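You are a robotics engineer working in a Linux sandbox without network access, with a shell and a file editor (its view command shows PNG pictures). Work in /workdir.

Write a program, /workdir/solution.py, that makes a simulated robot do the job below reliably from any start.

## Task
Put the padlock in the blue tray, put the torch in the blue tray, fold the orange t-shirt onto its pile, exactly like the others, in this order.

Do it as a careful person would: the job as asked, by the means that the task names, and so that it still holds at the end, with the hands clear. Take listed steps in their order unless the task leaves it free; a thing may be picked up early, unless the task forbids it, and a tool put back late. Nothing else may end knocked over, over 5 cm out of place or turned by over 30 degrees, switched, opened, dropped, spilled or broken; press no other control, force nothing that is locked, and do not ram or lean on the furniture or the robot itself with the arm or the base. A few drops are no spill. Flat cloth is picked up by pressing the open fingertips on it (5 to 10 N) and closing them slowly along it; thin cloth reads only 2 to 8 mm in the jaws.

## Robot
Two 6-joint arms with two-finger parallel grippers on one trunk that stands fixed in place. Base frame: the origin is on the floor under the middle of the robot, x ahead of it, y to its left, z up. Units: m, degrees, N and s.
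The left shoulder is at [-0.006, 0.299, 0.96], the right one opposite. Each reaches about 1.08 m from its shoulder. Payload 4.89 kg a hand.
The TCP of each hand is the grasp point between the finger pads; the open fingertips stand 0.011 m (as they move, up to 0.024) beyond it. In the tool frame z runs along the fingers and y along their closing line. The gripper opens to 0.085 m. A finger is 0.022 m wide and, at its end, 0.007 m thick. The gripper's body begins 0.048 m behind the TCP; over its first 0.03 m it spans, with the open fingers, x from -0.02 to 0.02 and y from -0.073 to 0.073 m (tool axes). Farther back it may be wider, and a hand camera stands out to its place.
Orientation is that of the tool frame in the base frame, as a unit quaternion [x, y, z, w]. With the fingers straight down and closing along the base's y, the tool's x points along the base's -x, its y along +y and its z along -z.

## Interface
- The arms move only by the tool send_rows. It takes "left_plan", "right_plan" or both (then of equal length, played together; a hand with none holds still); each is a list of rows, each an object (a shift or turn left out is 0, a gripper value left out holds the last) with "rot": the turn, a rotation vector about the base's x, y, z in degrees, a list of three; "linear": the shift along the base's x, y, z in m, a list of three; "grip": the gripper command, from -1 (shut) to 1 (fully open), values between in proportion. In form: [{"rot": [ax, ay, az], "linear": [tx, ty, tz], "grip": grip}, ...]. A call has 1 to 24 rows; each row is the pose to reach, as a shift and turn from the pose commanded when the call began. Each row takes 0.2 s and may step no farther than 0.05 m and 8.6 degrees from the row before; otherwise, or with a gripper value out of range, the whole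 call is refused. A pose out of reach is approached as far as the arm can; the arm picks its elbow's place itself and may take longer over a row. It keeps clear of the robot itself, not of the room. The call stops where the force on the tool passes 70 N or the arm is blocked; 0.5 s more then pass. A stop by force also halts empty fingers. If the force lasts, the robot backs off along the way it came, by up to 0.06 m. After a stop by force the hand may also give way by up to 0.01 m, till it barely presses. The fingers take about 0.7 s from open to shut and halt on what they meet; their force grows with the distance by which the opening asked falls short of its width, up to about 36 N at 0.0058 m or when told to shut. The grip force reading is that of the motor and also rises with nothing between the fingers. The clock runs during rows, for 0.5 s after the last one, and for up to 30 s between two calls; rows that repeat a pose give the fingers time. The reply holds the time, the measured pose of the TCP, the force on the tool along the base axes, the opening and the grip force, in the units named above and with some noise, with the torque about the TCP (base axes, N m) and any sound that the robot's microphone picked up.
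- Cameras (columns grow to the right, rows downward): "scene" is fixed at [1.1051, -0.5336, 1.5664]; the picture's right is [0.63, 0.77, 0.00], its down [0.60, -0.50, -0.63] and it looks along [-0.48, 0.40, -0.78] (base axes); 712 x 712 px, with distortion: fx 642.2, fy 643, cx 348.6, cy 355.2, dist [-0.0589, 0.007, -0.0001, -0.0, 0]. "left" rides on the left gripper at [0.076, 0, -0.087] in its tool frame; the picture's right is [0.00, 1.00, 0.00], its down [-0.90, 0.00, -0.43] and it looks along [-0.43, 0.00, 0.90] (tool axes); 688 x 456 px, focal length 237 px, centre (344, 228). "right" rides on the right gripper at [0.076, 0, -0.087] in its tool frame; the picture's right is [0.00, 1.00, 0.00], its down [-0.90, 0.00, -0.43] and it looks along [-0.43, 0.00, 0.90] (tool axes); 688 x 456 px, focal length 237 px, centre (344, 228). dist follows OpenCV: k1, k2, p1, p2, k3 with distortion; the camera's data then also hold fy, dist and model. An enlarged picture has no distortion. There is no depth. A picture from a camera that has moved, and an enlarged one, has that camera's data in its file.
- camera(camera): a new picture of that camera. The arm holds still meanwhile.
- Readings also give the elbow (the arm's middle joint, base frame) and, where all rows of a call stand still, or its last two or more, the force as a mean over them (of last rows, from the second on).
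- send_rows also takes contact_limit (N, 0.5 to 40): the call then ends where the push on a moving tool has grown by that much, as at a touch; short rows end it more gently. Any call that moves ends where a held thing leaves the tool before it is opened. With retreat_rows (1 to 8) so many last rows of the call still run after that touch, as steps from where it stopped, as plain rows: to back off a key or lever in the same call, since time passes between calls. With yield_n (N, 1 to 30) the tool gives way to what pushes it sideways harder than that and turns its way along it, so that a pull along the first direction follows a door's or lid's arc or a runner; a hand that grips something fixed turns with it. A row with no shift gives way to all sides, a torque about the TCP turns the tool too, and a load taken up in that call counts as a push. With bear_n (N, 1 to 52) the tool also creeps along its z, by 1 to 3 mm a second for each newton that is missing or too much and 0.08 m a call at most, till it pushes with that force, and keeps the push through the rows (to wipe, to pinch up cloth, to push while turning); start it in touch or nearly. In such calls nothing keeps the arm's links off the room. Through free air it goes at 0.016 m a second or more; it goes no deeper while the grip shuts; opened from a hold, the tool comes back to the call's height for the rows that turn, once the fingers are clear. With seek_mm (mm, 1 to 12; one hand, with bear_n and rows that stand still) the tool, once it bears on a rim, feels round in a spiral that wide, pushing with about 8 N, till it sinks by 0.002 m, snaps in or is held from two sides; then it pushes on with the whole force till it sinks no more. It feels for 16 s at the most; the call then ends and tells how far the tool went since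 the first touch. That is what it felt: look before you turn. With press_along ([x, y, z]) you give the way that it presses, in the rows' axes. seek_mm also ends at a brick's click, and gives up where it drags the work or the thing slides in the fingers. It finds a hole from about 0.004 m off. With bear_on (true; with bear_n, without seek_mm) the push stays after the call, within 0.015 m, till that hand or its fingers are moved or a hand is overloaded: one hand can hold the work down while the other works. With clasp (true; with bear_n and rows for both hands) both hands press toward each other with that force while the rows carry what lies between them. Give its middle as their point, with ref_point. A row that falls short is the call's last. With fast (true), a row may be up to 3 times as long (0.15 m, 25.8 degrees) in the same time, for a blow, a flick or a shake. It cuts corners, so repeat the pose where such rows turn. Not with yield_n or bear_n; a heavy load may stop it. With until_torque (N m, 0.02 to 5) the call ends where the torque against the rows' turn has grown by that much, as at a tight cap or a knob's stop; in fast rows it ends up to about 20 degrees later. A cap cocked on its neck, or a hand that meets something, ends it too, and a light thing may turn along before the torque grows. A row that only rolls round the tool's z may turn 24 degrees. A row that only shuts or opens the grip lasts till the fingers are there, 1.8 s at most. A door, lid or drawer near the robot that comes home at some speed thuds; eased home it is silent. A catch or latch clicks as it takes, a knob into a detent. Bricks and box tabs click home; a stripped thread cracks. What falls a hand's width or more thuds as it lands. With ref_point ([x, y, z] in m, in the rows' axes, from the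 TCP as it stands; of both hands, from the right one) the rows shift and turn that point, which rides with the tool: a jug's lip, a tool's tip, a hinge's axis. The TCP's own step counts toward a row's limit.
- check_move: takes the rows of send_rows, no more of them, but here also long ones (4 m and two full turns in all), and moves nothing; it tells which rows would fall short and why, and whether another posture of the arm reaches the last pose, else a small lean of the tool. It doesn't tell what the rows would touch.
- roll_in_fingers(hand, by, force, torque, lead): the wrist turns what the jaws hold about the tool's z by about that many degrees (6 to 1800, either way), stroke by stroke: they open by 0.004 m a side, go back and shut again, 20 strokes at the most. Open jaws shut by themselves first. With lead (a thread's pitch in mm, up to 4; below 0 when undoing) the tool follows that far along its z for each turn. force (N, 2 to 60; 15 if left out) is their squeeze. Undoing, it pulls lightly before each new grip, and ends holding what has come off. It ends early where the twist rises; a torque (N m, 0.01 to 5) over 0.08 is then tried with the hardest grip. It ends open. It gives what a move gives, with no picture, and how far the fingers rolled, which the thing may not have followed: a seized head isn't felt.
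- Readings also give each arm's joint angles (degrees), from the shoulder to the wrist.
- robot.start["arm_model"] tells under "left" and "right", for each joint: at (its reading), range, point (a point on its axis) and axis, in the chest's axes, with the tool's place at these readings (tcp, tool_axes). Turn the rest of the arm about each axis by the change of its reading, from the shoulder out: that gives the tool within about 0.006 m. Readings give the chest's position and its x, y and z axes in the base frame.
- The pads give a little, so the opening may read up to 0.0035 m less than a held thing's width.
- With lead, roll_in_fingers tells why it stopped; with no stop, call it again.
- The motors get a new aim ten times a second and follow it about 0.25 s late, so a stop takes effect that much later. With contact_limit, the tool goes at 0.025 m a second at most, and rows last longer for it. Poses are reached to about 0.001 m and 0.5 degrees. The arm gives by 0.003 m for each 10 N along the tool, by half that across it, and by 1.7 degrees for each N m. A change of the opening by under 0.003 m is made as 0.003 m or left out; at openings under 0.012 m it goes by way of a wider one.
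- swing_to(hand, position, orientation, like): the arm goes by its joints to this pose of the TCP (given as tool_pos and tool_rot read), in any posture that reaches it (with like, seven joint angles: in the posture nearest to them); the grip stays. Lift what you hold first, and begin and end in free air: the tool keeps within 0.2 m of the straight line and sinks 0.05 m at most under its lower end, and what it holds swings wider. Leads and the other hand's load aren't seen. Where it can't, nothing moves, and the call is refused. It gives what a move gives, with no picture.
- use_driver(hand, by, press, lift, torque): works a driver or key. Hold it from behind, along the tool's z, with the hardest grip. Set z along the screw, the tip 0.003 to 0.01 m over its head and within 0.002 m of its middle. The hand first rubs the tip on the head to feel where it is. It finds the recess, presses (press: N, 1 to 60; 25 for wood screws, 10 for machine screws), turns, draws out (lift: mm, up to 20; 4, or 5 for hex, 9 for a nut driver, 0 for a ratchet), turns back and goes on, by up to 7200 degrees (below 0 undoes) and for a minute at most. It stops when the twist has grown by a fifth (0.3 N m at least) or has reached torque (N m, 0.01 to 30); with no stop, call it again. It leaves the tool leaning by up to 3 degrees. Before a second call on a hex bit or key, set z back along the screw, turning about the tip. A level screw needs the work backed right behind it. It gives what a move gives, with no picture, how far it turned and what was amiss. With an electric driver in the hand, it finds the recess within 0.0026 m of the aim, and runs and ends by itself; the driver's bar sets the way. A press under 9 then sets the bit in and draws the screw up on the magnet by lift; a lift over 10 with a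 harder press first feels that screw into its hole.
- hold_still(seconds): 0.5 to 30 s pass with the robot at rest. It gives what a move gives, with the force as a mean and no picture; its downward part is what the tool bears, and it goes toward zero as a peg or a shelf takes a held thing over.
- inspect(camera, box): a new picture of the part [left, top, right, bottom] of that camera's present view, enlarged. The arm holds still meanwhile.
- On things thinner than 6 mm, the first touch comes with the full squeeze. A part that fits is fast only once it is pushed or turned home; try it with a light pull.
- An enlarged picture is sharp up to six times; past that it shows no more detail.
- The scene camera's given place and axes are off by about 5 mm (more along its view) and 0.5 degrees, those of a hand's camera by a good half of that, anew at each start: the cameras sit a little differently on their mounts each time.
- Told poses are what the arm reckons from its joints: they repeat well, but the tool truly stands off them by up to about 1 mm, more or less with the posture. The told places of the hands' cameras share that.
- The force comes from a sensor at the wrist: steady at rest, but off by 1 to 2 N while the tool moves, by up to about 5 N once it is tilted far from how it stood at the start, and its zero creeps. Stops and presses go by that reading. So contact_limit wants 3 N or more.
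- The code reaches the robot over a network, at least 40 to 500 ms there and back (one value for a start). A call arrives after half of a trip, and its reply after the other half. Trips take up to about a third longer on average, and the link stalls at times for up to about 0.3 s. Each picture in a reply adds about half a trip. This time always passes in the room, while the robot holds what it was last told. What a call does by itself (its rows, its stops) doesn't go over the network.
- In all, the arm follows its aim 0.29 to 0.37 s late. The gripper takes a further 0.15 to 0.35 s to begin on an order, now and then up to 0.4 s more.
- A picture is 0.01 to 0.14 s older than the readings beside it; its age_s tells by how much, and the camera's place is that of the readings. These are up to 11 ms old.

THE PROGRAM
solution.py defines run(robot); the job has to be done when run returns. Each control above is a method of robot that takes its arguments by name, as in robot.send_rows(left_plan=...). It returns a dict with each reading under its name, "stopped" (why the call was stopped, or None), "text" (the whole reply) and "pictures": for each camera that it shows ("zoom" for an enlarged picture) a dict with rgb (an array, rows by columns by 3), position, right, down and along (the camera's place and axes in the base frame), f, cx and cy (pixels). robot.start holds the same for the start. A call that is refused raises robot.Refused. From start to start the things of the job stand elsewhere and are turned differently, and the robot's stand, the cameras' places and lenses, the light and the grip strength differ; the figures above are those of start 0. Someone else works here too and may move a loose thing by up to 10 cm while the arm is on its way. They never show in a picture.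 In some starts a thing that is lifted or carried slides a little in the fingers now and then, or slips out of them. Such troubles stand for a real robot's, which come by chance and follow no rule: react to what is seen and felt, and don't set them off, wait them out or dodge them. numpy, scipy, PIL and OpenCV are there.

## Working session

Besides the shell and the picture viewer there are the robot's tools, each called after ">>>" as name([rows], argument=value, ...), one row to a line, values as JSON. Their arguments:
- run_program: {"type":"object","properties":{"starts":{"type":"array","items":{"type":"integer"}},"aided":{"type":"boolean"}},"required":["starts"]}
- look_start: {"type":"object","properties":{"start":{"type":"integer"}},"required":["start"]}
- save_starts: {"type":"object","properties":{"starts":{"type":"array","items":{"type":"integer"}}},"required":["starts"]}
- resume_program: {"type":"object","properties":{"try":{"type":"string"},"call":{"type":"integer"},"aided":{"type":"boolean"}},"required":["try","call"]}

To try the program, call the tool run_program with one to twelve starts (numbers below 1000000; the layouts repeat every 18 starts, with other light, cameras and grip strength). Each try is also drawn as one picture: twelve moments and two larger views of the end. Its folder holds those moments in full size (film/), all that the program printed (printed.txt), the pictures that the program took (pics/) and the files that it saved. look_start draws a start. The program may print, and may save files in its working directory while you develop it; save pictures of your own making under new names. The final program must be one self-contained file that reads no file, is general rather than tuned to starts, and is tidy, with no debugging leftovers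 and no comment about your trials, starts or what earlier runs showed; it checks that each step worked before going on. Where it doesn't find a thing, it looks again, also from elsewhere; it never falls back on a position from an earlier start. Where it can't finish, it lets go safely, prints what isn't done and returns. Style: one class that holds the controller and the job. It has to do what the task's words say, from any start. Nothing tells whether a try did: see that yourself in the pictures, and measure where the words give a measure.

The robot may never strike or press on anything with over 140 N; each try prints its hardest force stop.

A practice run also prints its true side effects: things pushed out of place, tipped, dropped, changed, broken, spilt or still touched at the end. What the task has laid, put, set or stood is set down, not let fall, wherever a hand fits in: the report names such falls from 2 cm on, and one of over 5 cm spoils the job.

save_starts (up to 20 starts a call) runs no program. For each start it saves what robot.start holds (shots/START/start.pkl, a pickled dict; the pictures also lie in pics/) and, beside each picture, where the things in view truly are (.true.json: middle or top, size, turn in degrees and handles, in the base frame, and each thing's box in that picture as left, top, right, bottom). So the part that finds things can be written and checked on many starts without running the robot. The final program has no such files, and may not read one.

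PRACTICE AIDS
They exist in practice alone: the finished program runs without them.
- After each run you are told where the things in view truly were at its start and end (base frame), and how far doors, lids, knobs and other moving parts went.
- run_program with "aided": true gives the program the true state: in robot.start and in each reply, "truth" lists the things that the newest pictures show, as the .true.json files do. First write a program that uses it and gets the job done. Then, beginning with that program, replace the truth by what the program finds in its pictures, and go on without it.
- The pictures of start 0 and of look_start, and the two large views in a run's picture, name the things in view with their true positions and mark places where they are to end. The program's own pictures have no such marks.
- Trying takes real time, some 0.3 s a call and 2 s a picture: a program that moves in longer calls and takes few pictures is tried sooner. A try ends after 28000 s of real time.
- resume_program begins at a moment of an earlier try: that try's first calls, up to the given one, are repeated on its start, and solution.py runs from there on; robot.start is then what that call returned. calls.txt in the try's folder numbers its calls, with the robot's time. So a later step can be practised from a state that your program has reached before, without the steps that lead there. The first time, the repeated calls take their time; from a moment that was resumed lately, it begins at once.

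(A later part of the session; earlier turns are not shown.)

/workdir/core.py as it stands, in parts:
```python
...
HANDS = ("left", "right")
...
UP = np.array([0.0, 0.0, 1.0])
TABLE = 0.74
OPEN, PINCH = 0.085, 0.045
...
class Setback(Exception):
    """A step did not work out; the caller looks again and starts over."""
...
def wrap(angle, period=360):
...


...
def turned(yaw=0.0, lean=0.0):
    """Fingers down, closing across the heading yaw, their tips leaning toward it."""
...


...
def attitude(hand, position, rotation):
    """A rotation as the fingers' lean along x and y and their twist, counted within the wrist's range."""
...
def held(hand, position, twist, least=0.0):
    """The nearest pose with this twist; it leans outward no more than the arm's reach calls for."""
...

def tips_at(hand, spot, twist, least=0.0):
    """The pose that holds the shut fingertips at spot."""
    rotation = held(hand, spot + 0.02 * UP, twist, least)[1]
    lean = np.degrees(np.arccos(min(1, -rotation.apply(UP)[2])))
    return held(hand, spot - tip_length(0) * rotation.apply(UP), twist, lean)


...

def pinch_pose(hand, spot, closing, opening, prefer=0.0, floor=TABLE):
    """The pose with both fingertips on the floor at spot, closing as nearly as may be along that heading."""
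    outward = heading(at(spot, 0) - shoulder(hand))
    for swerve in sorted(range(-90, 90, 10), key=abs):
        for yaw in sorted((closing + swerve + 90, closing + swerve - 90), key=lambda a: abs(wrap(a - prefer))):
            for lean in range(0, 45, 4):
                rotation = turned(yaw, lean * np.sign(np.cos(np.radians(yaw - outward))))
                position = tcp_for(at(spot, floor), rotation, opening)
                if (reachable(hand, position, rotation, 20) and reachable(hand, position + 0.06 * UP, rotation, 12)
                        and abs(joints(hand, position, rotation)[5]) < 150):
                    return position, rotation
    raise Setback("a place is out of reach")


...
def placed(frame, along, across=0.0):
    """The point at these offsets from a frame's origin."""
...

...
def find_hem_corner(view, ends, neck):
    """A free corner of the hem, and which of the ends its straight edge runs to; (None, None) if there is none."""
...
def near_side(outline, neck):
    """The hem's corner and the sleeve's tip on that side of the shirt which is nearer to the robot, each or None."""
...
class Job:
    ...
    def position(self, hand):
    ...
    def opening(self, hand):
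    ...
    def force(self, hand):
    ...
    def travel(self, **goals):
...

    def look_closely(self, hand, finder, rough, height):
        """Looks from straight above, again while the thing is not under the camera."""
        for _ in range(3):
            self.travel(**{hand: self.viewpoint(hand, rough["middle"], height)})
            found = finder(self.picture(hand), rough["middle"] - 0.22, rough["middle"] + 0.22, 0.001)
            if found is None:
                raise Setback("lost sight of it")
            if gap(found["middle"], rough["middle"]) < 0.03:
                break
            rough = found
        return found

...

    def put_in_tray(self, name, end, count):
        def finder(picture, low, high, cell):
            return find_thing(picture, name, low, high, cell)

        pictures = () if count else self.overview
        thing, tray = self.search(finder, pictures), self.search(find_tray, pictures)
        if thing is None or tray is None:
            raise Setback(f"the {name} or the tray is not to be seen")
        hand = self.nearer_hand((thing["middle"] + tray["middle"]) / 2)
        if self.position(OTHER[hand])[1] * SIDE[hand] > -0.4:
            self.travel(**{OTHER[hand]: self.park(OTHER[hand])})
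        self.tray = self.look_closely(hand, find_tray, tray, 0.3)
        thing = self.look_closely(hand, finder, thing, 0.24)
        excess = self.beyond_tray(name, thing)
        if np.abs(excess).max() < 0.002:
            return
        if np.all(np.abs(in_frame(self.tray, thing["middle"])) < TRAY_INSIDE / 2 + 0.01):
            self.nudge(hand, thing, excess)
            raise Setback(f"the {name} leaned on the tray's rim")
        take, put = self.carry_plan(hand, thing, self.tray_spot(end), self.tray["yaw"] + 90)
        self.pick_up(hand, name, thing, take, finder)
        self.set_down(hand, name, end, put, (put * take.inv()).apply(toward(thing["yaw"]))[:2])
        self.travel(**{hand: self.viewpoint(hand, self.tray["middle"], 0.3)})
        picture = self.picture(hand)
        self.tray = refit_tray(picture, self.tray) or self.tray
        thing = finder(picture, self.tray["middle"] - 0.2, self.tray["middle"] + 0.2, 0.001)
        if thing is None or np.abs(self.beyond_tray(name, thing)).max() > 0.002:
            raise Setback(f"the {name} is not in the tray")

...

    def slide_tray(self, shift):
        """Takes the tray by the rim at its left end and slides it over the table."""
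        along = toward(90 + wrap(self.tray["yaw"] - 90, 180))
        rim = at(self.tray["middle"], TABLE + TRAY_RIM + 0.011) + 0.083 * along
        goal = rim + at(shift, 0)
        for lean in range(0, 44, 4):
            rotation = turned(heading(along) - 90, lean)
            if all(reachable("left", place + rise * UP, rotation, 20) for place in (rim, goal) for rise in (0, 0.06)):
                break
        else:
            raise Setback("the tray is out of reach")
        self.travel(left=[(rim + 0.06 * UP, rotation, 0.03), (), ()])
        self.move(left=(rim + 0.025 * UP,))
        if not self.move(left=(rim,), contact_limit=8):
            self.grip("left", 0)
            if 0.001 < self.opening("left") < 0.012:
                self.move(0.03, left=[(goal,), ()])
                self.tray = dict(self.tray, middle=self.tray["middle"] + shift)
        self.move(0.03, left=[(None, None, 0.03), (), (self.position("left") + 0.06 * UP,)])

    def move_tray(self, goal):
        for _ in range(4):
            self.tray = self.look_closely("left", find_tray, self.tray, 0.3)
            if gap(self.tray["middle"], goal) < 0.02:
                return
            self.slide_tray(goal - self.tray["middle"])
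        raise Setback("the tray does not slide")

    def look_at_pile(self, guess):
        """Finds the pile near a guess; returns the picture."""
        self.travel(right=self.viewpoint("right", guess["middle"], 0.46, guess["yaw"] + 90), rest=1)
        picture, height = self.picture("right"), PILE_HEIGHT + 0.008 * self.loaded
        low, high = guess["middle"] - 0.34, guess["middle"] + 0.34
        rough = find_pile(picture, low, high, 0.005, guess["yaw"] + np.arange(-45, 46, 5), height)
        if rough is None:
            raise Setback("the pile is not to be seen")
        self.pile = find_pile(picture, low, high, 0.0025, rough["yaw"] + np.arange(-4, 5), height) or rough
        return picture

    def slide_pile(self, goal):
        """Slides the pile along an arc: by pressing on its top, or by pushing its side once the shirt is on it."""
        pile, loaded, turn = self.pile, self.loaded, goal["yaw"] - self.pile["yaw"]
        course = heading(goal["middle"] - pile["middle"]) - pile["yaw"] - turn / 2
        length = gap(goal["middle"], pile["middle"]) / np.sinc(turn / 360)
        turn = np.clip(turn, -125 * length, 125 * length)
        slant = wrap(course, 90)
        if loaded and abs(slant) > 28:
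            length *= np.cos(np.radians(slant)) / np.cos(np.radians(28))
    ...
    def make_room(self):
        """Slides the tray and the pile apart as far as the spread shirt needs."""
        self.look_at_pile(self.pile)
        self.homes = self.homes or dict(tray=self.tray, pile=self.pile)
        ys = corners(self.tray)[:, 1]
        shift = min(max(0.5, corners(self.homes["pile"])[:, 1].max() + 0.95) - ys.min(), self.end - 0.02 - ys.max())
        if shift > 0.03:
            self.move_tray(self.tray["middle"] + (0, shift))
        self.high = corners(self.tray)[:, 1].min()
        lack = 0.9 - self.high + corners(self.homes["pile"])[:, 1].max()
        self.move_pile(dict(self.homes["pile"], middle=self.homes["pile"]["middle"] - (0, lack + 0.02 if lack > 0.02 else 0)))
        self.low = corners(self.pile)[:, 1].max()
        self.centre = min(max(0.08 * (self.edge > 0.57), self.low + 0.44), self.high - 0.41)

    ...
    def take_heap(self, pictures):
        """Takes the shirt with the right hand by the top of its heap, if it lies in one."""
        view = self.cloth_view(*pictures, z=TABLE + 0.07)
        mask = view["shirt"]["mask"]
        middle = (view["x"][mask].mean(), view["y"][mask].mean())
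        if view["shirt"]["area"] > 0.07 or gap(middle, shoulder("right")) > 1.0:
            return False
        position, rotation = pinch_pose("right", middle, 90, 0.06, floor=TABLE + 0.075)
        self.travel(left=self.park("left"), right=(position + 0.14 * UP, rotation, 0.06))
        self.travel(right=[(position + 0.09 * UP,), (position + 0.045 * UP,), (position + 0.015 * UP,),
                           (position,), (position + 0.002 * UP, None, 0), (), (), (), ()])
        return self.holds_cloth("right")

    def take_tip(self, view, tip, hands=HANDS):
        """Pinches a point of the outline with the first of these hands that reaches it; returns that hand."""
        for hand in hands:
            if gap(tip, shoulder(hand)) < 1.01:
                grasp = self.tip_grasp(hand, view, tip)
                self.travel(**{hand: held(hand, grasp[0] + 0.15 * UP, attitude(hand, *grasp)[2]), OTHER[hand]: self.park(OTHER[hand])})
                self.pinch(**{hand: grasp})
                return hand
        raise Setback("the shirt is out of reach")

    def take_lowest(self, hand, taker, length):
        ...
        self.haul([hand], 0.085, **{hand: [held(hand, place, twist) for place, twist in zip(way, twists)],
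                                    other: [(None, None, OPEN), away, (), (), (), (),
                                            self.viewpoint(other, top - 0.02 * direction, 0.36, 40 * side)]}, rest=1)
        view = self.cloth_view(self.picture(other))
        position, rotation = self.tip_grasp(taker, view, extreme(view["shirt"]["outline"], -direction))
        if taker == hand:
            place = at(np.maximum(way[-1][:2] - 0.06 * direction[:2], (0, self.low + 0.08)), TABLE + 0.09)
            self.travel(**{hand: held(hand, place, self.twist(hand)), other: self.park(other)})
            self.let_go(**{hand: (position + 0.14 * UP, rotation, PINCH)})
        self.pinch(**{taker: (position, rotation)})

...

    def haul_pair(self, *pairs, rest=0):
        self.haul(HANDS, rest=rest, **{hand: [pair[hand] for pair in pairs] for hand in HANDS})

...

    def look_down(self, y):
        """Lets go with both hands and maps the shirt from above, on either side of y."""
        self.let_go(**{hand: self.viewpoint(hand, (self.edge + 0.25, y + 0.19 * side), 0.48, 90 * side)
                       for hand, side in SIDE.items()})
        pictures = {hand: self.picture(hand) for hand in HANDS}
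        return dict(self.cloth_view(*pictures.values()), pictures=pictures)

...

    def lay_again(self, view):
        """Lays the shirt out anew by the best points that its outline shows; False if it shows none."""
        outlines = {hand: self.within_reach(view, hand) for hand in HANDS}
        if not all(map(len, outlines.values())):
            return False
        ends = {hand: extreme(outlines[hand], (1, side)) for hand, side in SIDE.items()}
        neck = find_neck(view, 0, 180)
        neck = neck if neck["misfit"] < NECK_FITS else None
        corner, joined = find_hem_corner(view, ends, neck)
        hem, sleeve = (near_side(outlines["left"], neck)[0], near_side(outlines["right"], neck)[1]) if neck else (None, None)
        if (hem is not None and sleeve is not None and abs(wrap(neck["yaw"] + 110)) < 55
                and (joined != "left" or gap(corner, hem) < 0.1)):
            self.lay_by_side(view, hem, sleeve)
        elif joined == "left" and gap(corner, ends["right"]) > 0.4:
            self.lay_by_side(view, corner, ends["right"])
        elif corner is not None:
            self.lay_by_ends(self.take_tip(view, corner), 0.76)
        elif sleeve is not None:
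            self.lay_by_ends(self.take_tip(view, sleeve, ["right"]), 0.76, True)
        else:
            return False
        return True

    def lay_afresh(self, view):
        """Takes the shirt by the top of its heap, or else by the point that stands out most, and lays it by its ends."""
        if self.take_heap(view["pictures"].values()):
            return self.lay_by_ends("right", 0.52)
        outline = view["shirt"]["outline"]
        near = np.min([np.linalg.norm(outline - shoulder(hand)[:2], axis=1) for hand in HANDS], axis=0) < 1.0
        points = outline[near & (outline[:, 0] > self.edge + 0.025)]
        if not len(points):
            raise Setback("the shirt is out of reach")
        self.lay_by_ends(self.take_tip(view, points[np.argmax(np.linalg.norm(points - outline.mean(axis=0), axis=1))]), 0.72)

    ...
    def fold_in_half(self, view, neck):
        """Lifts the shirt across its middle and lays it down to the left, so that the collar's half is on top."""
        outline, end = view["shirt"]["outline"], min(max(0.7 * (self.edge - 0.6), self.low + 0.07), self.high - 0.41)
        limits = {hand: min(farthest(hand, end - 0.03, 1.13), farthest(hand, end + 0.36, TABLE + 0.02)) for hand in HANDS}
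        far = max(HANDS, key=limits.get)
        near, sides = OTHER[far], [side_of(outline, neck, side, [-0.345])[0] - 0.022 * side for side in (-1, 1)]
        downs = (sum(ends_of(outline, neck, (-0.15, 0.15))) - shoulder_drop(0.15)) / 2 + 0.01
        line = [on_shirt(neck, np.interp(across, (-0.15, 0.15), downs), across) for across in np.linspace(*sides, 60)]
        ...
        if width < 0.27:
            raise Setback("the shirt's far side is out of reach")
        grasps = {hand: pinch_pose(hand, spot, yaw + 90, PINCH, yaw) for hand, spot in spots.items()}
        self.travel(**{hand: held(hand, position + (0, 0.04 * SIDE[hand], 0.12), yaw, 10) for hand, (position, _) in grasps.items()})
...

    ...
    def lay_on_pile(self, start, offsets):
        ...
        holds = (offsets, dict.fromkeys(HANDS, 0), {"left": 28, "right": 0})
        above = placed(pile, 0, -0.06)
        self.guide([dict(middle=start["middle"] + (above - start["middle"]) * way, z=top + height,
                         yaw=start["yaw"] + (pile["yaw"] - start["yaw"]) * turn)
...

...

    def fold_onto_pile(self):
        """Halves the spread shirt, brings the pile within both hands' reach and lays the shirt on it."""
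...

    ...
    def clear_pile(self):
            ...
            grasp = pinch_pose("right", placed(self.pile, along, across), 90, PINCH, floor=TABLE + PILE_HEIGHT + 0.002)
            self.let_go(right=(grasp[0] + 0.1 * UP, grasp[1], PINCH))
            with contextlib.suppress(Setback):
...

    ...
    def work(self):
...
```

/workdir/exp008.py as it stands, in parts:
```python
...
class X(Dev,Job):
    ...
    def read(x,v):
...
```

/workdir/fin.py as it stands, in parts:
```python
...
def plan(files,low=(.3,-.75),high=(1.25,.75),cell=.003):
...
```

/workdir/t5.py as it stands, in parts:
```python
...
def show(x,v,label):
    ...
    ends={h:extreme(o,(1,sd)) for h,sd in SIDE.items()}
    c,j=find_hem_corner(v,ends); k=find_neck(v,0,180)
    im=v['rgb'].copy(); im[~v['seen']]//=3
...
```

```bash
cd /workdir; cat > /tmp/p4.py <<'E'
s=open('/workdir/core.py').read()
def rep(a,b):
    global s
    assert s.count(a)==1,(a,s.count(a)); s=s.replace(a,b)
rep('''right=(position + 0.14 * UP, rotation, 0.06))
        self.travel(right=[(position + 0.09 * UP,), (position + 0.045 * UP,),''','''right=(*above("right", position, rotation), 0.06))
        self.travel(right=[(position + 0.06 * UP, rotation), (position + 0.035 * UP,),''')
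rep('''held(hand, grasp[0] + 0.15 * UP, attitude(hand, *grasp)[2])''','above(hand, *grasp)')
rep('''(position + 0.14 * UP, rotation, PINCH)''','(*above(hand, position, rotation), PINCH)')
rep('''(grasp[0] + 0.1 * UP, grasp[1], PINCH)''','(*above("right", *grasp), PINCH)')
rep('''def tips_at(''','''def above(hand, position, rotation):
    """A pose from which the hand can come down to this one."""
    return held(hand, position + 0.14 * UP, attitude(hand, position, rotation)[2])


def tips_at(''')
rep('above = placed(pile, 0, -0.06)','over = placed(pile, 0, -0.06)')
rep('(above - start["middle"])','(over - start["middle"])')
rep('prefer=0.0, floor=TABLE):\n    """The pose with both','prefer=0.0, floor=TABLE, least=0):\n    """The pose with both')
rep('for lean in range(0, 45, 4):\n                rotation = turned(yaw, lean *','for lean in range(least, 45, 4):\n                rotation = turned(yaw, lean *')
rep('''grasps = {hand: pinch_pose(hand, spot, yaw + 90, PINCH, yaw) for hand, spot in spots.items()}''','''grasps = {hand: pinch_pose(hand, spot, yaw + 90, PINCH, yaw, least=16) for hand, spot in spots.items()}''')
rep('''        lack = 0.9 - self.high + corners''','''        lack = max(0.9 - self.high, 0.35) + corners''')
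open('/workdir/core.py','w').write(s)
E
python3 /tmp/p4.py; for m in NT HT; do python3 dry.py $m; done;  for m in n h; do python3 dry.py $m | cut -c1-30,75-; done
```

```text
0 e0.60 c-0.26 t 211 w0.35 ax0.20 (0.79, -0.51, -50) (0.79, -0.51, -46) {}
1 e0.50 c0.00 t 203 w0.40 ax0.26 (0.68, -0.31, 0) (0.68, -0.31, 0) {}
2 e0.50 c-0.06 t 206 w0.37 ax0.27 (0.68, -0.31, 0) (0.68, -0.31, 0) {}
3 e0.45 c-0.01 t 198 w0.41 ax0.27 (0.66, -0.36, -10) (0.66, -0.36, -10) {}
4 e0.55 c-0.11 t 213 w0.34 ax0.25 (0.76, -0.34, -18) (0.76, -0.34, -18) {('fold_in_half', 'clear'): ((0.02), [0.94, -0.11, 0.81], [0.61, -0.11, 0.81])}
5 e0.45 c-0.01 t 196 w0.41 ax0.27 (0.64, -0.35, -5) (0.64, -0.35, -5) {}
6 e0.55 c-0.11 t 200 w0.34 ax0.25 (0.76, -0.34, -18) (0.76, -0.34, -18) {('fold_in_half', 'clear'): ((0.02), [0.94, -0.11, 0.81], [0.61, -0.11, 0.81])}
7 e0.50 c-0.06 t 206 w0.37 ax0.27 (0.68, -0.31, 0) (0.68, -0.31, 0) {}
8 e0.45 c-0.11 t 201 w0.39 ax0.27 (0.64, -0.35, -5) (0.64, -0.35, -5) {}
9 e0.55 c0.07 t 200 w0.38 ax0.25 (0.73, -0.28, 0) (0.73, -0.28, 0) {('lay_by_side', 'clear'): ((0.026), [1.03, 0.43, 0.77], [0.6, 0.2, 0.77])}
10 e0.45 c0.00 t 197 w0.41 ax0.27 (0.66, -0.36, -10) (0.66, -0.36, -10) {}
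12 e0.45 c0.07 t 203 w0.41 ax0.27 (0.64, -0.31, 5) (0.64, -0.31, 5) {('lay_on_pile', 'clear'): ((0.03), [0.49, -0.37, 1.31], [0.77, -0.36, 1.32])}
13 e0.45 c-0.11 t 203 w0.39 ax0.27 (0.64, -0.35, -5) (0.64, -0.35, -5) {}
14 e0.60 c0.08 t 195 w0.38 ax0.21 (0.78, -0.25, 0) (0.78, -0.25, 0) {}
15 e0.60 c0.08 t 187 w0.38 ax0.21 (0.78, -0.25, 0) (0.78, -0.25, 0) {}
16 e0.60 c0.08 t 194 w0.38 ax0.21 (0.8, -0.27, -8) (0.8, -0.27, -8) {}
17 e0.55 c0.07 t 191 w0.38 ax0.25 (0.73, -0.28, 0) (0.73, -0.28, 0) {('lay_by_side', 'clear'): ((0.026), [1.03, 0.43, 0.77], [0.6, 0.2, 0.77])}
0 e0.60 c-0.26 t 211 w0.35 ax0.20 (0.79, -0.51, -50) (0.79, -0.51, -46) {}
1 e0.50 c0.00 t 202 w0.40 ax0.26 (0.68, -0.31, 0) (0.68, -0.31, 0) {}
2 e0.50 c-0.06 t 205 w0.37 ax0.27 (0.68, -0.31, 0) (0.68, -0.31, 0) {}
3 e0.45 c-0.01 t 197 w0.41 ax0.27 (0.66, -0.36, -10) (0.66, -0.36, -10) {}
4 e0.55 c-0.11 t 213 w0.34 ax0.25 (0.76, -0.34, -18) (0.76, -0.34, -18) {('fold_in_half', 'clear'): ((0.02), [0.94, -0.11, 0.81], [0.61, -0.11, 0.81])}
5 e0.45 c-0.01 t 195 w0.41 ax0.27 (0.64, -0.35, -5) (0.64, -0.35, -5) {}
6 e0.55 c-0.11 t 200 w0.34 ax0.25 (0.76, -0.34, -18) (0.76, -0.34, -18) {('fold_in_half', 'clear'): ((0.02), [0.94, -0.11, 0.81], [0.61, -0.11, 0.81])}
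7 e0.50 c-0.06 t 205 w0.37 ax0.27 (0.68, -0.31, 0) (0.68, -0.31, 0) {}
8 e0.45 c-0.11 t 200 w0.39 ax0.27 (0.64, -0.35, -5) (0.64, -0.35, -5) {}
9 e0.55 c0.07 t 198 w0.38 ax0.25 (0.73, -0.28, 0) (0.73, -0.28, 0) {}
10 e0.45 c0.00 t 196 w0.41 ax0.27 (0.66, -0.36, -10) (0.66, -0.36, -10) {}
12 e0.45 c0.07 t 202 w0.41 ax0.27 (0.64, -0.31, 5) (0.64, -0.31, 5) {('lay_on_pile', 'clear'): ((0.03), [0.49, -0.37, 1.31], [0.77, -0.36, 1.32])}
13 e0.45 c-0.11 t 202 w0.39 ax0.27 (0.64, -0.35, -5) (0.64, -0.35, -5) {}
14 e0.60 c0.08 t 195 w0.38 ax0.21 (0.78, -0.25, 0) (0.78, -0.25, 0) {}
15 e0.60 c0.08 t 187 w0.38 ax0.21 (0.78, -0.25, 0) (0.78, -0.25, 0) {}
16 e0.60 c0.08 t 194 w0.38 ax0.21 (0.8, -0.27, -8) (0.8, -0.27, -8) {}
17 e0.55 c0.07 t 189 w0.38 ax0.25 (0.73, -0.28, 0) (0.73, -0.28, 0) {}
0 e0.60 c-0.26 t 207 w0.35 ax0
1 e0.50 c0.00 t 198 w0.41 ax0.
2 e0.50 c-0.06 t 200 w0.40 ax0
3 e0.45 c-0.01 t 193 w0.41 ax0
4 e0.55 c-0.11 t 209 w0.32 ax0
5 e0.45 c-0.01 t 191 w0.41 ax0
6 e0.55 c-0.11 t 196 w0.32 ax0
7 e0.50 c-0.06 t 200 w0.40 ax0
8 e0.45 c-0.11 t 196 w0.41 ax0
9 e0.55 c0.07 t 193 w0.40 ax0.
10 e0.45 c0.00 t 192 w0.41 ax0
12 e0.45 c0.07 t 198 w0.41 ax0_on_pile', 'clear'): ((0.03), [0.49, -0.37, 1.31], [0.77, -0.36, 1.32])}
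13 e0.45 c-0.11 t 198 w0.41 ax
14 e0.60 c0.08 t 191 w0.38 ax0
15 e0.60 c0.08 t 183 w0.38 ax0
16 e0.60 c0.08 t 190 w0.38 ax0
17 e0.55 c0.07 t 184 w0.40 ax0
0 e0.60 c-0.26 t 218 w0.35 ax0'take_lowest', 'clear'): ((0.017), [0.92, -0.0, 1.26], [0.73, -0.02, 1.0])}
1 e0.50 c0.00 t 207 w0.41 ax0.
2 e0.50 c-0.06 t 211 w0.40 ax0
3 e0.45 c-0.01 t 203 w0.41 ax0
4 e0.55 c-0.11 t 219 w0.32 ax0
5 e0.45 c-0.01 t 201 w0.41 ax0
6 e0.55 c-0.11 t 206 w0.32 ax0
7 e0.50 c-0.06 t 211 w0.40 ax0
8 e0.45 c-0.11 t 206 w0.41 ax0
9 e0.55 c0.07 t 203 w0.40 ax0.
10 e0.45 c0.00 t 202 w0.41 ax0
12 e0.45 c0.07 t 208 w0.41 ax0_on_pile', 'clear'): ((0.03), [0.49, -0.37, 1.31], [0.77, -0.36, 1.32])}
13 e0.45 c-0.11 t 208 w0.41 ax
14 e0.60 c0.08 t 201 w0.38 ax0
15 e0.60 c0.08 t 193 w0.38 ax0
16 e0.60 c0.08 t 200 w0.38 ax0
17 e0.55 c0.07 t 194 w0.40 ax0
```

```bash
cd /workdir; python3 - <<'E'
s=open('core.py').read()
a='''        corner, joined = find_hem_corner(view, ends, neck)
        hem, sleeve = (near_side(outlines["left"], neck)[0], near_side(outlines["right"], neck)[1]) if neck else (None, None)
'''
b='''        hem, sleeve = (near_side(outlines["left"], neck)[0], near_side(outlines["right"], neck)[1]) if neck else (None, None)
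        halved = neck and hem is None and abs(wrap(neck["yaw"] + 90)) < 25
        corner, joined = (None, None) if halved else find_hem_corner(view, ends, neck)
'''
assert a in s; open('core.py','w').write(s.replace(a,b))
E
cat > devtail.py <<'E'


# ======================= development wrapper
import os, re, time, traceback
LIMIT = @LIMIT@
class X(Job):
    def __init__(s, robot):
        s.t0=time.time(); s.f=open('log.txt','w'); s.truth={}; s.note(robot.start); super().__init__(robot)
        Setback.__init__=lambda e,*a: s.say('SETBACK',*a) or Exception.__init__(e,*a)
    def say(s,*a): print(*a,file=s.f,flush=True)
    def note(s,o):
        for t in o.get('truth') or []: s.truth[t['name']]=t
    def where(s):
        return '<'.join([f.name for f in traceback.extract_stack()[:-2] if f.name not in('send','play','move','travel','run','<module>','grip','picture','<lambda>','attempt','work','<dictcomp>','<listcomp>') and 'solution' in f.filename][::-1][:4])
    def send(s,**plan):
        if time.time()-s.t0>LIMIT: raise TimeoutError
        r=super().send(**plan); o=s.now; s.note(o)
        hs=[h for h in HANDS if h+'_plan' in plan]
        s.say(f"[{time.time()-s.t0:5.0f}] t={o['time_s']} {s.where()} n={len(plan[hs[0]+'_plan'])}"+''.join(f" | {h[0]} {np.round(s.position(h),3).tolist()} F{np.round(s.force(h),1).tolist()} w{s.opening(h)*1000:.1f}" for h in hs))
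        extra=[l for l in o['text'].split('\n') if not re.match(r'(time_s|left_|right_|chest|(left|right) joints allow|stops so far)',l)]
        if extra: s.say('     !!',extra)
        return r
    def picture(s,c):
        cam=s.robot.camera
        class R:
            def camera(_,camera):
                o=cam(camera=camera); s.note(o); return o
        rb=s.robot; s.robot=R()
        try: p=super().picture(c)
        finally: s.robot=rb
        t=s.truth.get('orange t-shirt')
        last=sorted(f for f in os.listdir('pics') if f.endswith('.png'))[-1]
        s.say('   pic',last,s.where(),*([t.get('own_corners'),t.get('neck'),t.get('lies_open')] if t else []))
        return p
    def make_room(s):
        super().make_room(); s.say('yc',s.centre,'edge',s.edge,s.low,s.high); s.say('PILE',s.pile['middle'].tolist(),s.pile['yaw'])
    def measure_half(s,n):
        r=super().measure_half(n); s.say('HALF',r[0]['middle'].round(4).tolist(),round(r[0]['yaw'],1),round(r[0]['contrast'],4),round(r[1],4)); return r
    def fold_error(s):
        s.say('LAID',s.pile['middle'].tolist(),s.pile['yaw']); e=super().fold_error(); s.say('ERROR',round(e,4),s.pile['middle'].tolist(),s.pile['yaw']); s.picture('scene'); print('fold error',round(e,4)); return e
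def run(robot):
    x=X(robot)
    try: x.work(); print('ended at',x.now['time_s'])
    except TimeoutError: print('timeout')
    except Exception: x.say(traceback.format_exc()); print(traceback.format_exc())
E
cat > mk.sh <<'E'
#!/bin/sh
cd /workdir; (cat core.py; sed "s/@LIMIT@/$1/" devtail.py) > solution.py; python3 -c "import solution"
E
chmod +x mk.sh; ./mk.sh 4600; python3 dry.py NT 3; python3 -m pyflakes core.py 2>&1 | head
```

```text
3 e0.45 c-0.01 t 198 w0.41 ax0.27 (0.66, -0.36, -10) (0.66, -0.36, -10) {}
python3.13: No module named pyflakes
```

>>> run_program(starts=[198,199,200,202,203,204,206,207,208,212,214,215], aided=true)

```text
start 198: the program ran to its end; ended at 279 s after 128 calls; force stops 0; side effects: crew tray was pushed out of place; crew tee is still touched; picture: runs/013_start198/film.png
truly, at the start (base frame, m): padlock middle [0.725, -0.042, 0.749], turned -107.0 degrees; blue tray inside top [0.87, 0.0, 0.744], turned -90.0 degrees; torch middle [0.843, -0.181, 0.754], turned -125.0 degrees; orange t-shirt middle [0.901, -0.423, 0.781], its own corners (two of the hem, then the upper outer ends) [[0.783, -0.343, 0.742], [0.907, -0.405, 0.741], [0.797, -0.472, 0.743], [0.857, -0.328, 0.741]], the middle of its top edge [1.033, -0.471, 0.749], 13% lying open
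truly, at the end (base frame, m): padlock middle [0.87, 0.274, 0.753], turned -90.0 degrees; blue tray inside top [0.87, 0.241, 0.744], turned -90.0 degrees; torch middle [0.873, 0.208, 0.758], turned -90.0 degrees; orange t-shirt middle [0.939, -0.214, 0.752], its own corners (two of the hem, then the upper outer ends) [[1.003, -0.623, 0.782], [0.713, -0.382, 0.743], [1.03, 0.097, 0.752], [0.696, -0.279, 0.744]], the middle of its top edge [0.904, 0.042, 0.742], 51% lying open; blue tray middle [0.87, 0.241, 0.757], turned -90.0 degrees; carton of work gloves middle [1.28, 0.17, 0.795], turned -85.0 degrees; folded orange t-shirt middle [0.846, -0.907, 0.769], turned -77.0 degrees; folded orange t-shirt middle [0.85, -0.909, 0.749], turned -80.0 degrees
timeout

start 199: the program ran to its end; ended at 274 s after 125 calls; force stops 0; side effects: crew pile was pushed out of place; crew tray was pushed out of place; crew tee is still touched; picture: runs/013_start199/film.png
truly, at the start (base frame, m): padlock middle [0.566, 0.148, 0.749], turned -159.0 degrees; blue tray inside top [0.77, 0.3, 0.744], turned -90.0 degrees; torch middle [0.607, 0.275, 0.754], turned 115.0 degrees; orange t-shirt middle [0.8, -0.106, 0.781], its own corners (two of the hem, then the upper outer ends) [[0.691, -0.014, 0.742], [0.807, -0.089, 0.741], [0.692, -0.145, 0.743], [0.765, -0.006, 0.741]], the middle of its top edge [0.927, -0.166, 0.749], 13% lying open; blue tray middle [0.77, 0.3, 0.757], turned -90.0 degrees
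truly, at the end (base frame, m): padlock middle [0.773, 0.578, 0.753], turned -89.0 degrees; blue tray inside top [0.77, 0.543, 0.744], turned -90.0 degrees; torch middle [0.77, 0.511, 0.758], turned 90.0 degrees; orange t-shirt middle [0.502, -0.044, 1.175], its own corners (two of the hem, then the upper outer ends) [[0.569, 0.143, 0.952], [0.49, 0.337, 1.325], [0.544, -0.033, 0.922], [0.482, -0.231, 1.208]], the middle of its top edge [0.519, -0.187, 1.24], 20% lying open
timeout

start 200: the program ran to its end; ended at 294 s after 126 calls; force stops 0; side effects: crew tray was pushed out of place; crew tee is still touched; picture: runs/013_start200/film.png
truly, at the start (base frame, m): padlock middle [0.595, 0.281, 0.749], turned -47.0 degrees; blue tray inside top [0.77, 0.2, 0.744], turned -90.0 degrees; torch middle [0.712, 0.032, 0.754], turned -24.0 degrees; orange t-shirt middle [0.809, -0.181, 0.781], its own corners (two of the hem, then the upper outer ends) [[0.687, -0.105, 0.742], [0.813, -0.163, 0.741], [0.706, -0.234, 0.743], [0.761, -0.087, 0.741]], the middle of its top edge [0.942, -0.224, 0.749], 13% lying open; blue tray middle [0.77, 0.2, 0.757], turned -90.0 degrees
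truly, at the end (base frame, m): padlock middle [0.769, 0.479, 0.753], turned -90.0 degrees; blue tray inside top [0.77, 0.444, 0.744], turned -90.0 degrees; torch middle [0.768, 0.412, 0.758], turned -91.0 degrees; orange t-shirt middle [0.501, -0.019, 1.196], its own corners (two of the hem, then the upper outer ends) [[0.483, 0.222, 1.31], [0.49, 0.246, 0.913], [0.477, 0.145, 1.183], [0.47, -0.163, 1.3]], the middle of its top edge [0.48, -0.223, 1.25], 14% lying open
timeout

start 202: the program ran to its end; ended at 354 s after 156 calls; force stops 0; side effects: none; picture: runs/013_start202/film.png
truly, at the start (base frame, m): padlock middle [0.689, 0.217, 0.749], turned -103.0 degrees; blue tray inside top [0.82, 0.15, 0.744], turned -90.0 degrees; torch middle [0.624, 0.13, 0.754], turned 106.0 degrees; orange t-shirt middle [0.863, -0.338, 0.781], its own corners (two of the hem, then the upper outer ends) [[0.737, -0.271, 0.742], [0.866, -0.32, 0.741], [0.765, -0.399, 0.743], [0.808, -0.248, 0.741]], the middle of its top edge [0.999, -0.371, 0.749], 13% lying open; blue tray middle [0.82, 0.15, 0.757], turned -90.0 degrees
truly, at the end (base frame, m): padlock middle [0.822, 0.179, 0.753], turned -90.0 degrees; blue tray inside top [0.82, 0.148, 0.744], turned -91.0 degrees; torch middle [0.822, 0.113, 0.758], turned 90.0 degrees; orange t-shirt middle [0.894, -0.735, 0.79], its own corners (two of the hem, then the upper outer ends) [[1.036, -0.639, 0.781], [1.044, -0.78, 0.783], [0.932, -0.678, 0.787], [0.951, -0.768, 0.783]], the middle of its top edge [1.056, -0.67, 0.783], 29% lying open
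fold error 0.0205
ended at 353.7

start 203: the program ran to its end; ended at 314 s after 128 calls; force stops 0; side effects: crew pile was pushed out of place; crew tray was pushed out of place; crew tee is still touched; picture: runs/013_start203/film.png
truly, at the start (base frame, m): padlock middle [0.571, 0.218, 0.749], turned -58.0 degrees; blue tray inside top [0.72, 0.25, 0.744], turned -90.0 degrees; torch middle [0.554, 0.056, 0.754], turned -94.0 degrees; orange t-shirt middle [0.771, -0.252, 0.781], its own corners (two of the hem, then the upper outer ends) [[0.628, -0.257, 0.742], [0.765, -0.235, 0.741], [0.716, -0.353, 0.743], [0.679, -0.201, 0.741]], the middle of its top edge [0.906, -0.213, 0.749], 13% lying open; blue tray middle [0.72, 0.25, 0.757], turned -90.0 degrees
truly, at the end (base frame, m): padlock middle [0.722, 0.518, 0.753], turned -90.0 degrees; blue tray inside top [0.719, 0.488, 0.744], turned -90.0 degrees; torch middle [0.718, 0.452, 0.758], turned -90.0 degrees; orange t-shirt middle [0.637, -0.321, 0.805], its own corners (two of the hem, then the upper outer ends) [[0.773, -0.334, 0.781], [0.782, -0.413, 0.781], [0.709, -0.312, 0.792], [0.646, -0.391, 0.78]], the middle of its top edge [0.812, -0.304, 0.798], 24% lying open; folded orange t-shirt middle [0.645, -0.352, 0.769], turned -96.0 degrees; folded orange t-shirt middle [0.649, -0.366, 0.749], turned -98.0 degrees
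timeout

start 204: the program ran to its end; ended at 288 s after 123 calls; force stops 0; side effects: crew tray was pushed out of place; crew tee is still touched; picture: runs/013_start204/film.png
truly, at the start (base frame, m): padlock middle [0.636, -0.077, 0.749], turned 71.0 degrees; blue tray inside top [0.82, 0.15, 0.744], turned -90.0 degrees; torch middle [0.674, 0.257, 0.754], turned -180.0 degrees; orange t-shirt middle [0.823, -0.354, 0.781], its own corners (two of the hem, then the upper outer ends) [[0.698, -0.285, 0.742], [0.827, -0.336, 0.741], [0.723, -0.413, 0.743], [0.77, -0.263, 0.741]], the middle of its top edge [0.959, -0.39, 0.749], 13% lying open; blue tray middle [0.82, 0.15, 0.757], turned -90.0 degrees
truly, at the end (base frame, m): padlock middle [0.818, 0.414, 0.753], turned 90.0 degrees; blue tray inside top [0.82, 0.384, 0.744], turned -90.0 degrees; torch middle [0.819, 0.348, 0.758], turned -90.0 degrees; orange t-shirt middle [0.544, -0.106, 1.195], its own corners (two of the hem, then the upper outer ends) [[0.574, 0.15, 0.889], [0.532, 0.223, 1.325], [0.581, -0.292, 1.104], [0.48, -0.006, 1.185]], the middle of its top edge [0.519, -0.369, 1.289], 17% lying open
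timeout

start 206: the program ran to its end; ended at 306 s after 141 calls; force stops 0; side effects: crew pile was pushed out of place; crew tray was pushed out of place; crew tee is still touched; picture: runs/013_start206/film.png
truly, at the start (base frame, m): padlock middle [0.558, 0.255, 0.749], turned 131.0 degrees; blue tray inside top [0.72, 0.15, 0.744], turned -90.0 degrees; torch middle [0.503, 0.069, 0.754], turned 50.0 degrees; orange t-shirt middle [0.686, -0.25, 0.781], its own corners (two of the hem, then the upper outer ends) [[0.546, -0.223, 0.742], [0.684, -0.232, 0.741], [0.61, -0.337, 0.743], [0.607, -0.18, 0.741]], the middle of its top edge [0.826, -0.242, 0.749], 13% lying open; blue tray middle [0.72, 0.15, 0.757], turned -90.0 degrees
truly, at the end (base frame, m): padlock middle [0.72, 0.424, 0.753], turned 90.0 degrees; blue tray inside top [0.721, 0.391, 0.744], turned -90.0 degrees; torch middle [0.722, 0.357, 0.758], turned 90.0 degrees; orange t-shirt middle [0.654, -0.214, 0.852], its own corners (two of the hem, then the upper outer ends) [[0.698, -0.149, 0.75], [0.544, 0.102, 0.749], [0.57, -0.064, 0.743], [0.662, -0.398, 1.193]], the middle of its top edge [0.638, -0.369, 0.831], 29% lying open; blue tray middle [0.721, 0.391, 0.757], turned -90.0 degrees
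timeout

start 207: the program ran to its end; ended at 292 s after 120 calls; force stops 0; side effects: crew pile was pushed out of place; crew tray was pushed out of place; crew tee is still touched; picture: runs/013_start207/film.png
truly, at the start (base frame, m): padlock middle [0.597, 0.438, 0.749], turned 174.0 degrees; blue tray inside top [0.82, 0.4, 0.744], turned -90.0 degrees; torch middle [0.614, 0.319, 0.754], turned 168.0 degrees; orange t-shirt middle [0.876, -0.068, 0.781], its own corners (two of the hem, then the upper outer ends) [[0.733, -0.074, 0.742], [0.87, -0.051, 0.741], [0.822, -0.17, 0.743], [0.784, -0.018, 0.741]], the middle of its top edge [1.011, -0.028, 0.749], 13% lying open; blue tray middle [0.82, 0.4, 0.757], turned -90.0 degrees
truly, at the end (base frame, m): padlock middle [0.815, 0.674, 0.753], turned 90.0 degrees; blue tray inside top [0.82, 0.639, 0.744], turned -90.0 degrees; torch middle [0.818, 0.607, 0.758], turned 90.0 degrees; orange t-shirt middle [1.031, 0.041, 0.762], its own corners (two of the hem, then the upper outer ends) [[0.859, 0.249, 0.75], [1.056, 0.362, 0.742], [0.99, -0.02, 0.759], [0.892, 0.01, 0.745]], the middle of its top edge [1.055, -0.226, 0.742], 31% lying open; carton of work gloves middle [1.23, 0.57, 0.795], turned -85.0 degrees; blue tray middle [0.82, 0.639, 0.757], turned -90.0 degrees
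timeout

start 208: the program ran to its end; ended at 333 s after 133 calls; force stops 0; side effects: crew pile was pushed out of place; crew tray was pushed out of place; crew tee is still touched; picture: runs/013_start208/film.png
truly, at the start (base frame, m): padlock middle [0.602, 0.542, 0.749], turned -1.0 degrees; blue tray inside top [0.65, 0.294, 0.744], turned 90.0 degrees; torch middle [0.513, 0.304, 0.754], turned -10.0 degrees; orange t-shirt middle [0.771, -0.096, 0.781], its own corners (two of the hem, then the upper outer ends) [[0.659, -0.007, 0.742], [0.778, -0.078, 0.741], [0.664, -0.138, 0.743], [0.734, 0.002, 0.741]], the middle of its top edge [0.899, -0.153, 0.749], 13% lying open; blue tray middle [0.65, 0.294, 0.757], turned 90.0 degrees
truly, at the end (base frame, m): padlock middle [0.652, 0.619, 0.753], turned -90.0 degrees; blue tray inside top [0.649, 0.587, 0.744], turned 90.0 degrees; torch middle [0.651, 0.554, 0.758], turned -90.0 degrees; orange t-shirt middle [0.791, 0.027, 0.747], its own corners (two of the hem, then the upper outer ends) [[0.567, 0.181, 0.753], [0.957, 0.183, 0.771], [0.84, -0.115, 0.748], [0.465, -0.148, 0.743]], the middle of its top edge [0.833, -0.253, 0.742], 68% lying open; carton of work gloves middle [1.13, 0.52, 0.795], turned -85.0 degrees; blue tray middle [0.649, 0.587, 0.757], turned 90.0 degrees
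timeout

start 212: the program ran to its end; ended at 329 s after 133 calls; force stops 0; side effects: crew tray was pushed out of place; crew pile was pushed out of place; crew tee is still touched; picture: runs/013_start212/film.png
truly, at the start (base frame, m): padlock middle [0.702, 0.565, 0.749], turned 120.0 degrees; blue tray inside top [0.87, 0.4, 0.744], turned -90.0 degrees; torch middle [0.725, 0.459, 0.754], turned -88.0 degrees; orange t-shirt middle [0.916, -0.106, 0.781], its own corners (two of the hem, then the upper outer ends) [[0.803, -0.02, 0.742], [0.923, -0.089, 0.741], [0.81, -0.15, 0.743], [0.877, -0.009, 0.741]], the middle of its top edge [1.045, -0.162, 0.749], 13% lying open
truly, at the end (base frame, m): padlock middle [0.868, 0.665, 0.753], turned 90.0 degrees; blue tray inside top [0.868, 0.634, 0.744], turned -90.0 degrees; torch middle [0.869, 0.598, 0.758], turned -90.0 degrees; orange t-shirt middle [0.945, 0.077, 0.75], its own corners (two of the hem, then the upper outer ends) [[0.749, 0.165, 0.741], [1.075, 0.41, 0.775], [0.657, 0.213, 0.747], [1.088, -0.293, 0.776]], the middle of its top edge [0.812, -0.136, 0.742], 58% lying open; carton of work gloves middle [1.28, 0.57, 0.795], turned -85.0 degrees; folded orange t-shirt middle [0.978, -0.499, 0.749], turned -84.0 degrees; folded orange t-shirt middle [0.974, -0.524, 0.769], turned -81.0 degrees; blue tray middle [0.868, 0.634, 0.757], turned -90.0 degrees
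timeout

start 214: the program ran to its end; ended at 299 s after 129 calls; force stops 0; side effects: crew pile was pushed out of place; crew tray was pushed out of place; crew tee is still touched; picture: runs/013_start214/film.png
truly, at the start (base frame, m): padlock middle [0.776, 0.66, 0.749], turned -14.0 degrees; blue tray inside top [0.87, 0.5, 0.744], turned -90.0 degrees; torch middle [0.676, 0.597, 0.754], turned 118.0 degrees; orange t-shirt middle [0.881, 0.082, 0.781], its own corners (two of the hem, then the upper outer ends) [[0.738, 0.086, 0.742], [0.876, 0.1, 0.741], [0.82, -0.016, 0.743], [0.792, 0.138, 0.741]], the middle of its top edge [1.018, 0.113, 0.749], 13% lying open
truly, at the end (base frame, m): padlock middle [0.874, 0.774, 0.753], turned -90.0 degrees; blue tray inside top [0.87, 0.74, 0.744], turned -90.0 degrees; torch middle [0.87, 0.709, 0.758], turned 91.0 degrees; orange t-shirt middle [1.012, 0.016, 0.755], its own corners (two of the hem, then the upper outer ends) [[0.807, 0.171, 0.742], [1.07, 0.456, 0.779], [0.771, 0.013, 0.743], [1.002, -0.228, 0.752]], the middle of its top edge [1.07, -0.23, 0.741], 40% lying open; folded orange t-shirt middle [0.934, -0.511, 0.769], turned -95.0 degrees; folded orange t-shirt middle [0.938, -0.525, 0.749], turned -98.0 degrees; carton of work gloves middle [1.28, 0.67, 0.795], turned -85.0 degrees; blue tray middle [0.87, 0.74, 0.757], turned -90.0 degrees
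timeout

start 215: the program ran to its end; ended at 317 s after 141 calls; force stops 0; side effects: crew tray was pushed out of place; crew pile was pushed out of place; crew tee is still touched; picture: runs/013_start215/film.png
truly, at the start (base frame, m): padlock middle [0.66, 0.472, 0.749], turned 133.0 degrees; blue tray inside top [0.82, 0.5, 0.744], turned -90.0 degrees; torch middle [0.627, 0.266, 0.754], turned 61.0 degrees; orange t-shirt middle [0.901, 0.072, 0.781], its own corners (two of the hem, then the upper outer ends) [[0.781, 0.15, 0.742], [0.906, 0.09, 0.741], [0.798, 0.02, 0.743], [0.854, 0.166, 0.741]], the middle of its top edge [1.034, 0.027, 0.749], 13% lying open; blue tray middle [0.82, 0.5, 0.757], turned -90.0 degrees
truly, at the end (base frame, m): padlock middle [0.822, 0.767, 0.753], turned 90.0 degrees; blue tray inside top [0.822, 0.735, 0.744], turned -90.0 degrees; torch middle [0.82, 0.701, 0.758], turned 91.0 degrees; orange t-shirt middle [0.725, -0.165, 0.892], its own corners (two of the hem, then the upper outer ends) [[0.775, -0.018, 0.747], [0.547, 0.107, 0.741], [0.812, -0.155, 0.741], [0.822, -0.298, 1.062]], the middle of its top edge [0.783, -0.261, 1.09], 22% lying open
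timeout
```

```bash
cd /workdir; cat > ev.py <<'E'
"""ev.py run starts...: compact event list"""
import sys,re,glob
SKIP=('haul','haul_pair','pinch','guide','let_go','stretch','look_closely','carry','pick_up','set_down','slide_pile','slide_tray','look_at_pile','take_lowest','take_tip','look_down','move_tray','search')
for s in sys.argv[2:] or sorted(d.split('start')[1] for d in glob.glob(f'/workdir/runs/{sys.argv[1]}_start*')):
    L=open(f'/workdir/runs/{sys.argv[1]}_start{s}/log.txt').read().split('\n'); out=[]; last=''; t=0
    for l in L:
        m=re.match(r'\[ *(\d+)\] t=(\S+) (\S+)',l)
        if m:
            t=float(m.group(2)); w=[a for a in m.group(3).split('<') if a not in SKIP]
            w=w[0] if w else m.group(3).split('<')[-1]
            if w!=last and w not in('spread','fold_onto_pile','survey','lay_again','lay_afresh'): out.append(f'{w}@{t:.0f}'.replace('take_','').replace('put_in_tray','tray').replace('lay_by_',''))
            last=w
        elif l.startswith('   pic'):
            if 'spread' in l and 'look_down' in l and 'left' in l: out.append('p'+l.split()[1][:3])
        elif '!!' in l and 'as much as was asked' not in l: out.append('!!'+re.sub(r'approached as far as the arm can|the commanded pose.*','',l[9:])[:100])
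        elif l.startswith('SETBACK'): out.append('**'+l[8:]+'**')
        elif l.startswith(('HALF','ERROR')): out.append(l[:70])
    print(s,' '.join(out),'\n')
E
python3 ev.py 013; sed -i 's/c,j=find_hem_corner(v,ends); k=find_neck(v,0,180)/k=find_neck(v,0,180); c,j=find_hem_corner(v,ends,k if k["misfit"]<.0046 else None)/' t5.py; python3 t5.py c1 'look_down<spread' 013 198 199 200 202 203 204; python3 t5.py c2 'look_down<spread' 013 206 207 208 212 214 215
```

```text
198 tray@5 make_room@44 p059 heap@64 ends@72 p083 side@115 p092 side@132 p101 side@152 p110 ends@180 p124 ends@212 p139 ends@246 

199 tray@5 make_room@49 move_pile@66 p067 heap@80 ends@90 p091 side@134 p100 side@154 p109 side@173 p118 side@192 p126 side@212 p135 side@231 p143 side@252 p152 side@270 

200 tray@5 **the padlock did not come between the jaws** make_room@79 p080 heap@104 ends@114 p104 side@162 p113 side@182 p122 side@204 p130 side@225 p139 side@247 p147 side@268 p155 side@290 

202 tray@5 make_room@52 move_pile@71 p069 heap@88 ends@99 p095 side@148 p104 side@171 p113 side@190 p121 side@210 p130 fold_in_half@228 measure_half@244 HALF [0.7616, -0.06] -92.6 0.0304 0.3576 move_pile@252 fold_line@269 lay_on_pile@275 fold_error@292 ERROR 0.0205 [0.7325000000000002, -0.2874999999999999] 2.0 put_down@295 put_back@298 move_pile@301 put_back@335 

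203 tray@6 make_room@58 move_pile@80 p070 heap@97 ends@107 p094 side@156 p103 side@177 p112 side@200 p121 side@222 p129 side@242 p138 fold_in_half@260 measure_half@275 HALF [0.7207, -0.06] -91.6 0.0293 0.3581 move_pile@283 fold_line@300 lay_on_pile@306 

204 tray@4 make_room@52 p061 heap@74 ends@84 p086 side@129 p095 ends@155 p116 ends@203 p135 side@243 p144 side@264 p152 side@284 

206 tray@4 make_room@44 move_pile@61 !!'stopped in row 2 (right hand): the held thing left the tool;  p074 heap@84 ends@94 p098 side@137 p107 side@157 p116 side@176 p125 side@195 p133 side@216 p142 ends@243 p161 ends@287 

207 tray@7 make_room@60 move_pile@80 p070 heap@96 ends@106 p094 side@152 p103 side@173 p112 side@194 p121 side@215 p129 side@236 p138 side@258 p147 side@280 

208 tray@7 **the torch has been moved** make_room@78 move_pile@99 p082 heap@116 **a pinch missed the shirt** put_down@130 p092 heap@138 ends@149 p116 ends@208 p135 side@254 p144 side@277 p153 side@300 p161 side@322 

212 tray@6 make_room@60 move_pile@80 !!'stopped in row 2 (right hand): the held thing left the tool;  !!'stopped in row 2 (right hand): the held thing left the tool;  p077 heap@109 ends@120 p101 side@169 p111 side@190 p119 side@212 p128 side@232 p136 side@254 p145 side@274 p153 side@295 p161 side@316 

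214 tray@6 make_room@52 move_pile@70 p068 heap@85 ends@94 p093 side@139 p102 ends@167 p124 side@211 p132 ends@239 p147 side@266 p155 side@288 

215 tray@6 !!'stopped in row 2 (left hand): the held thing left the tool;  **the torch slipped out of the jaws** make_room@74 move_pile@93 p088 heap@111 ends@121 p112 side@167 p121 side@186 p130 side@206 p138 side@227 p147 side@246 p155 side@267 p163 side@288 p172 ends@317 
```

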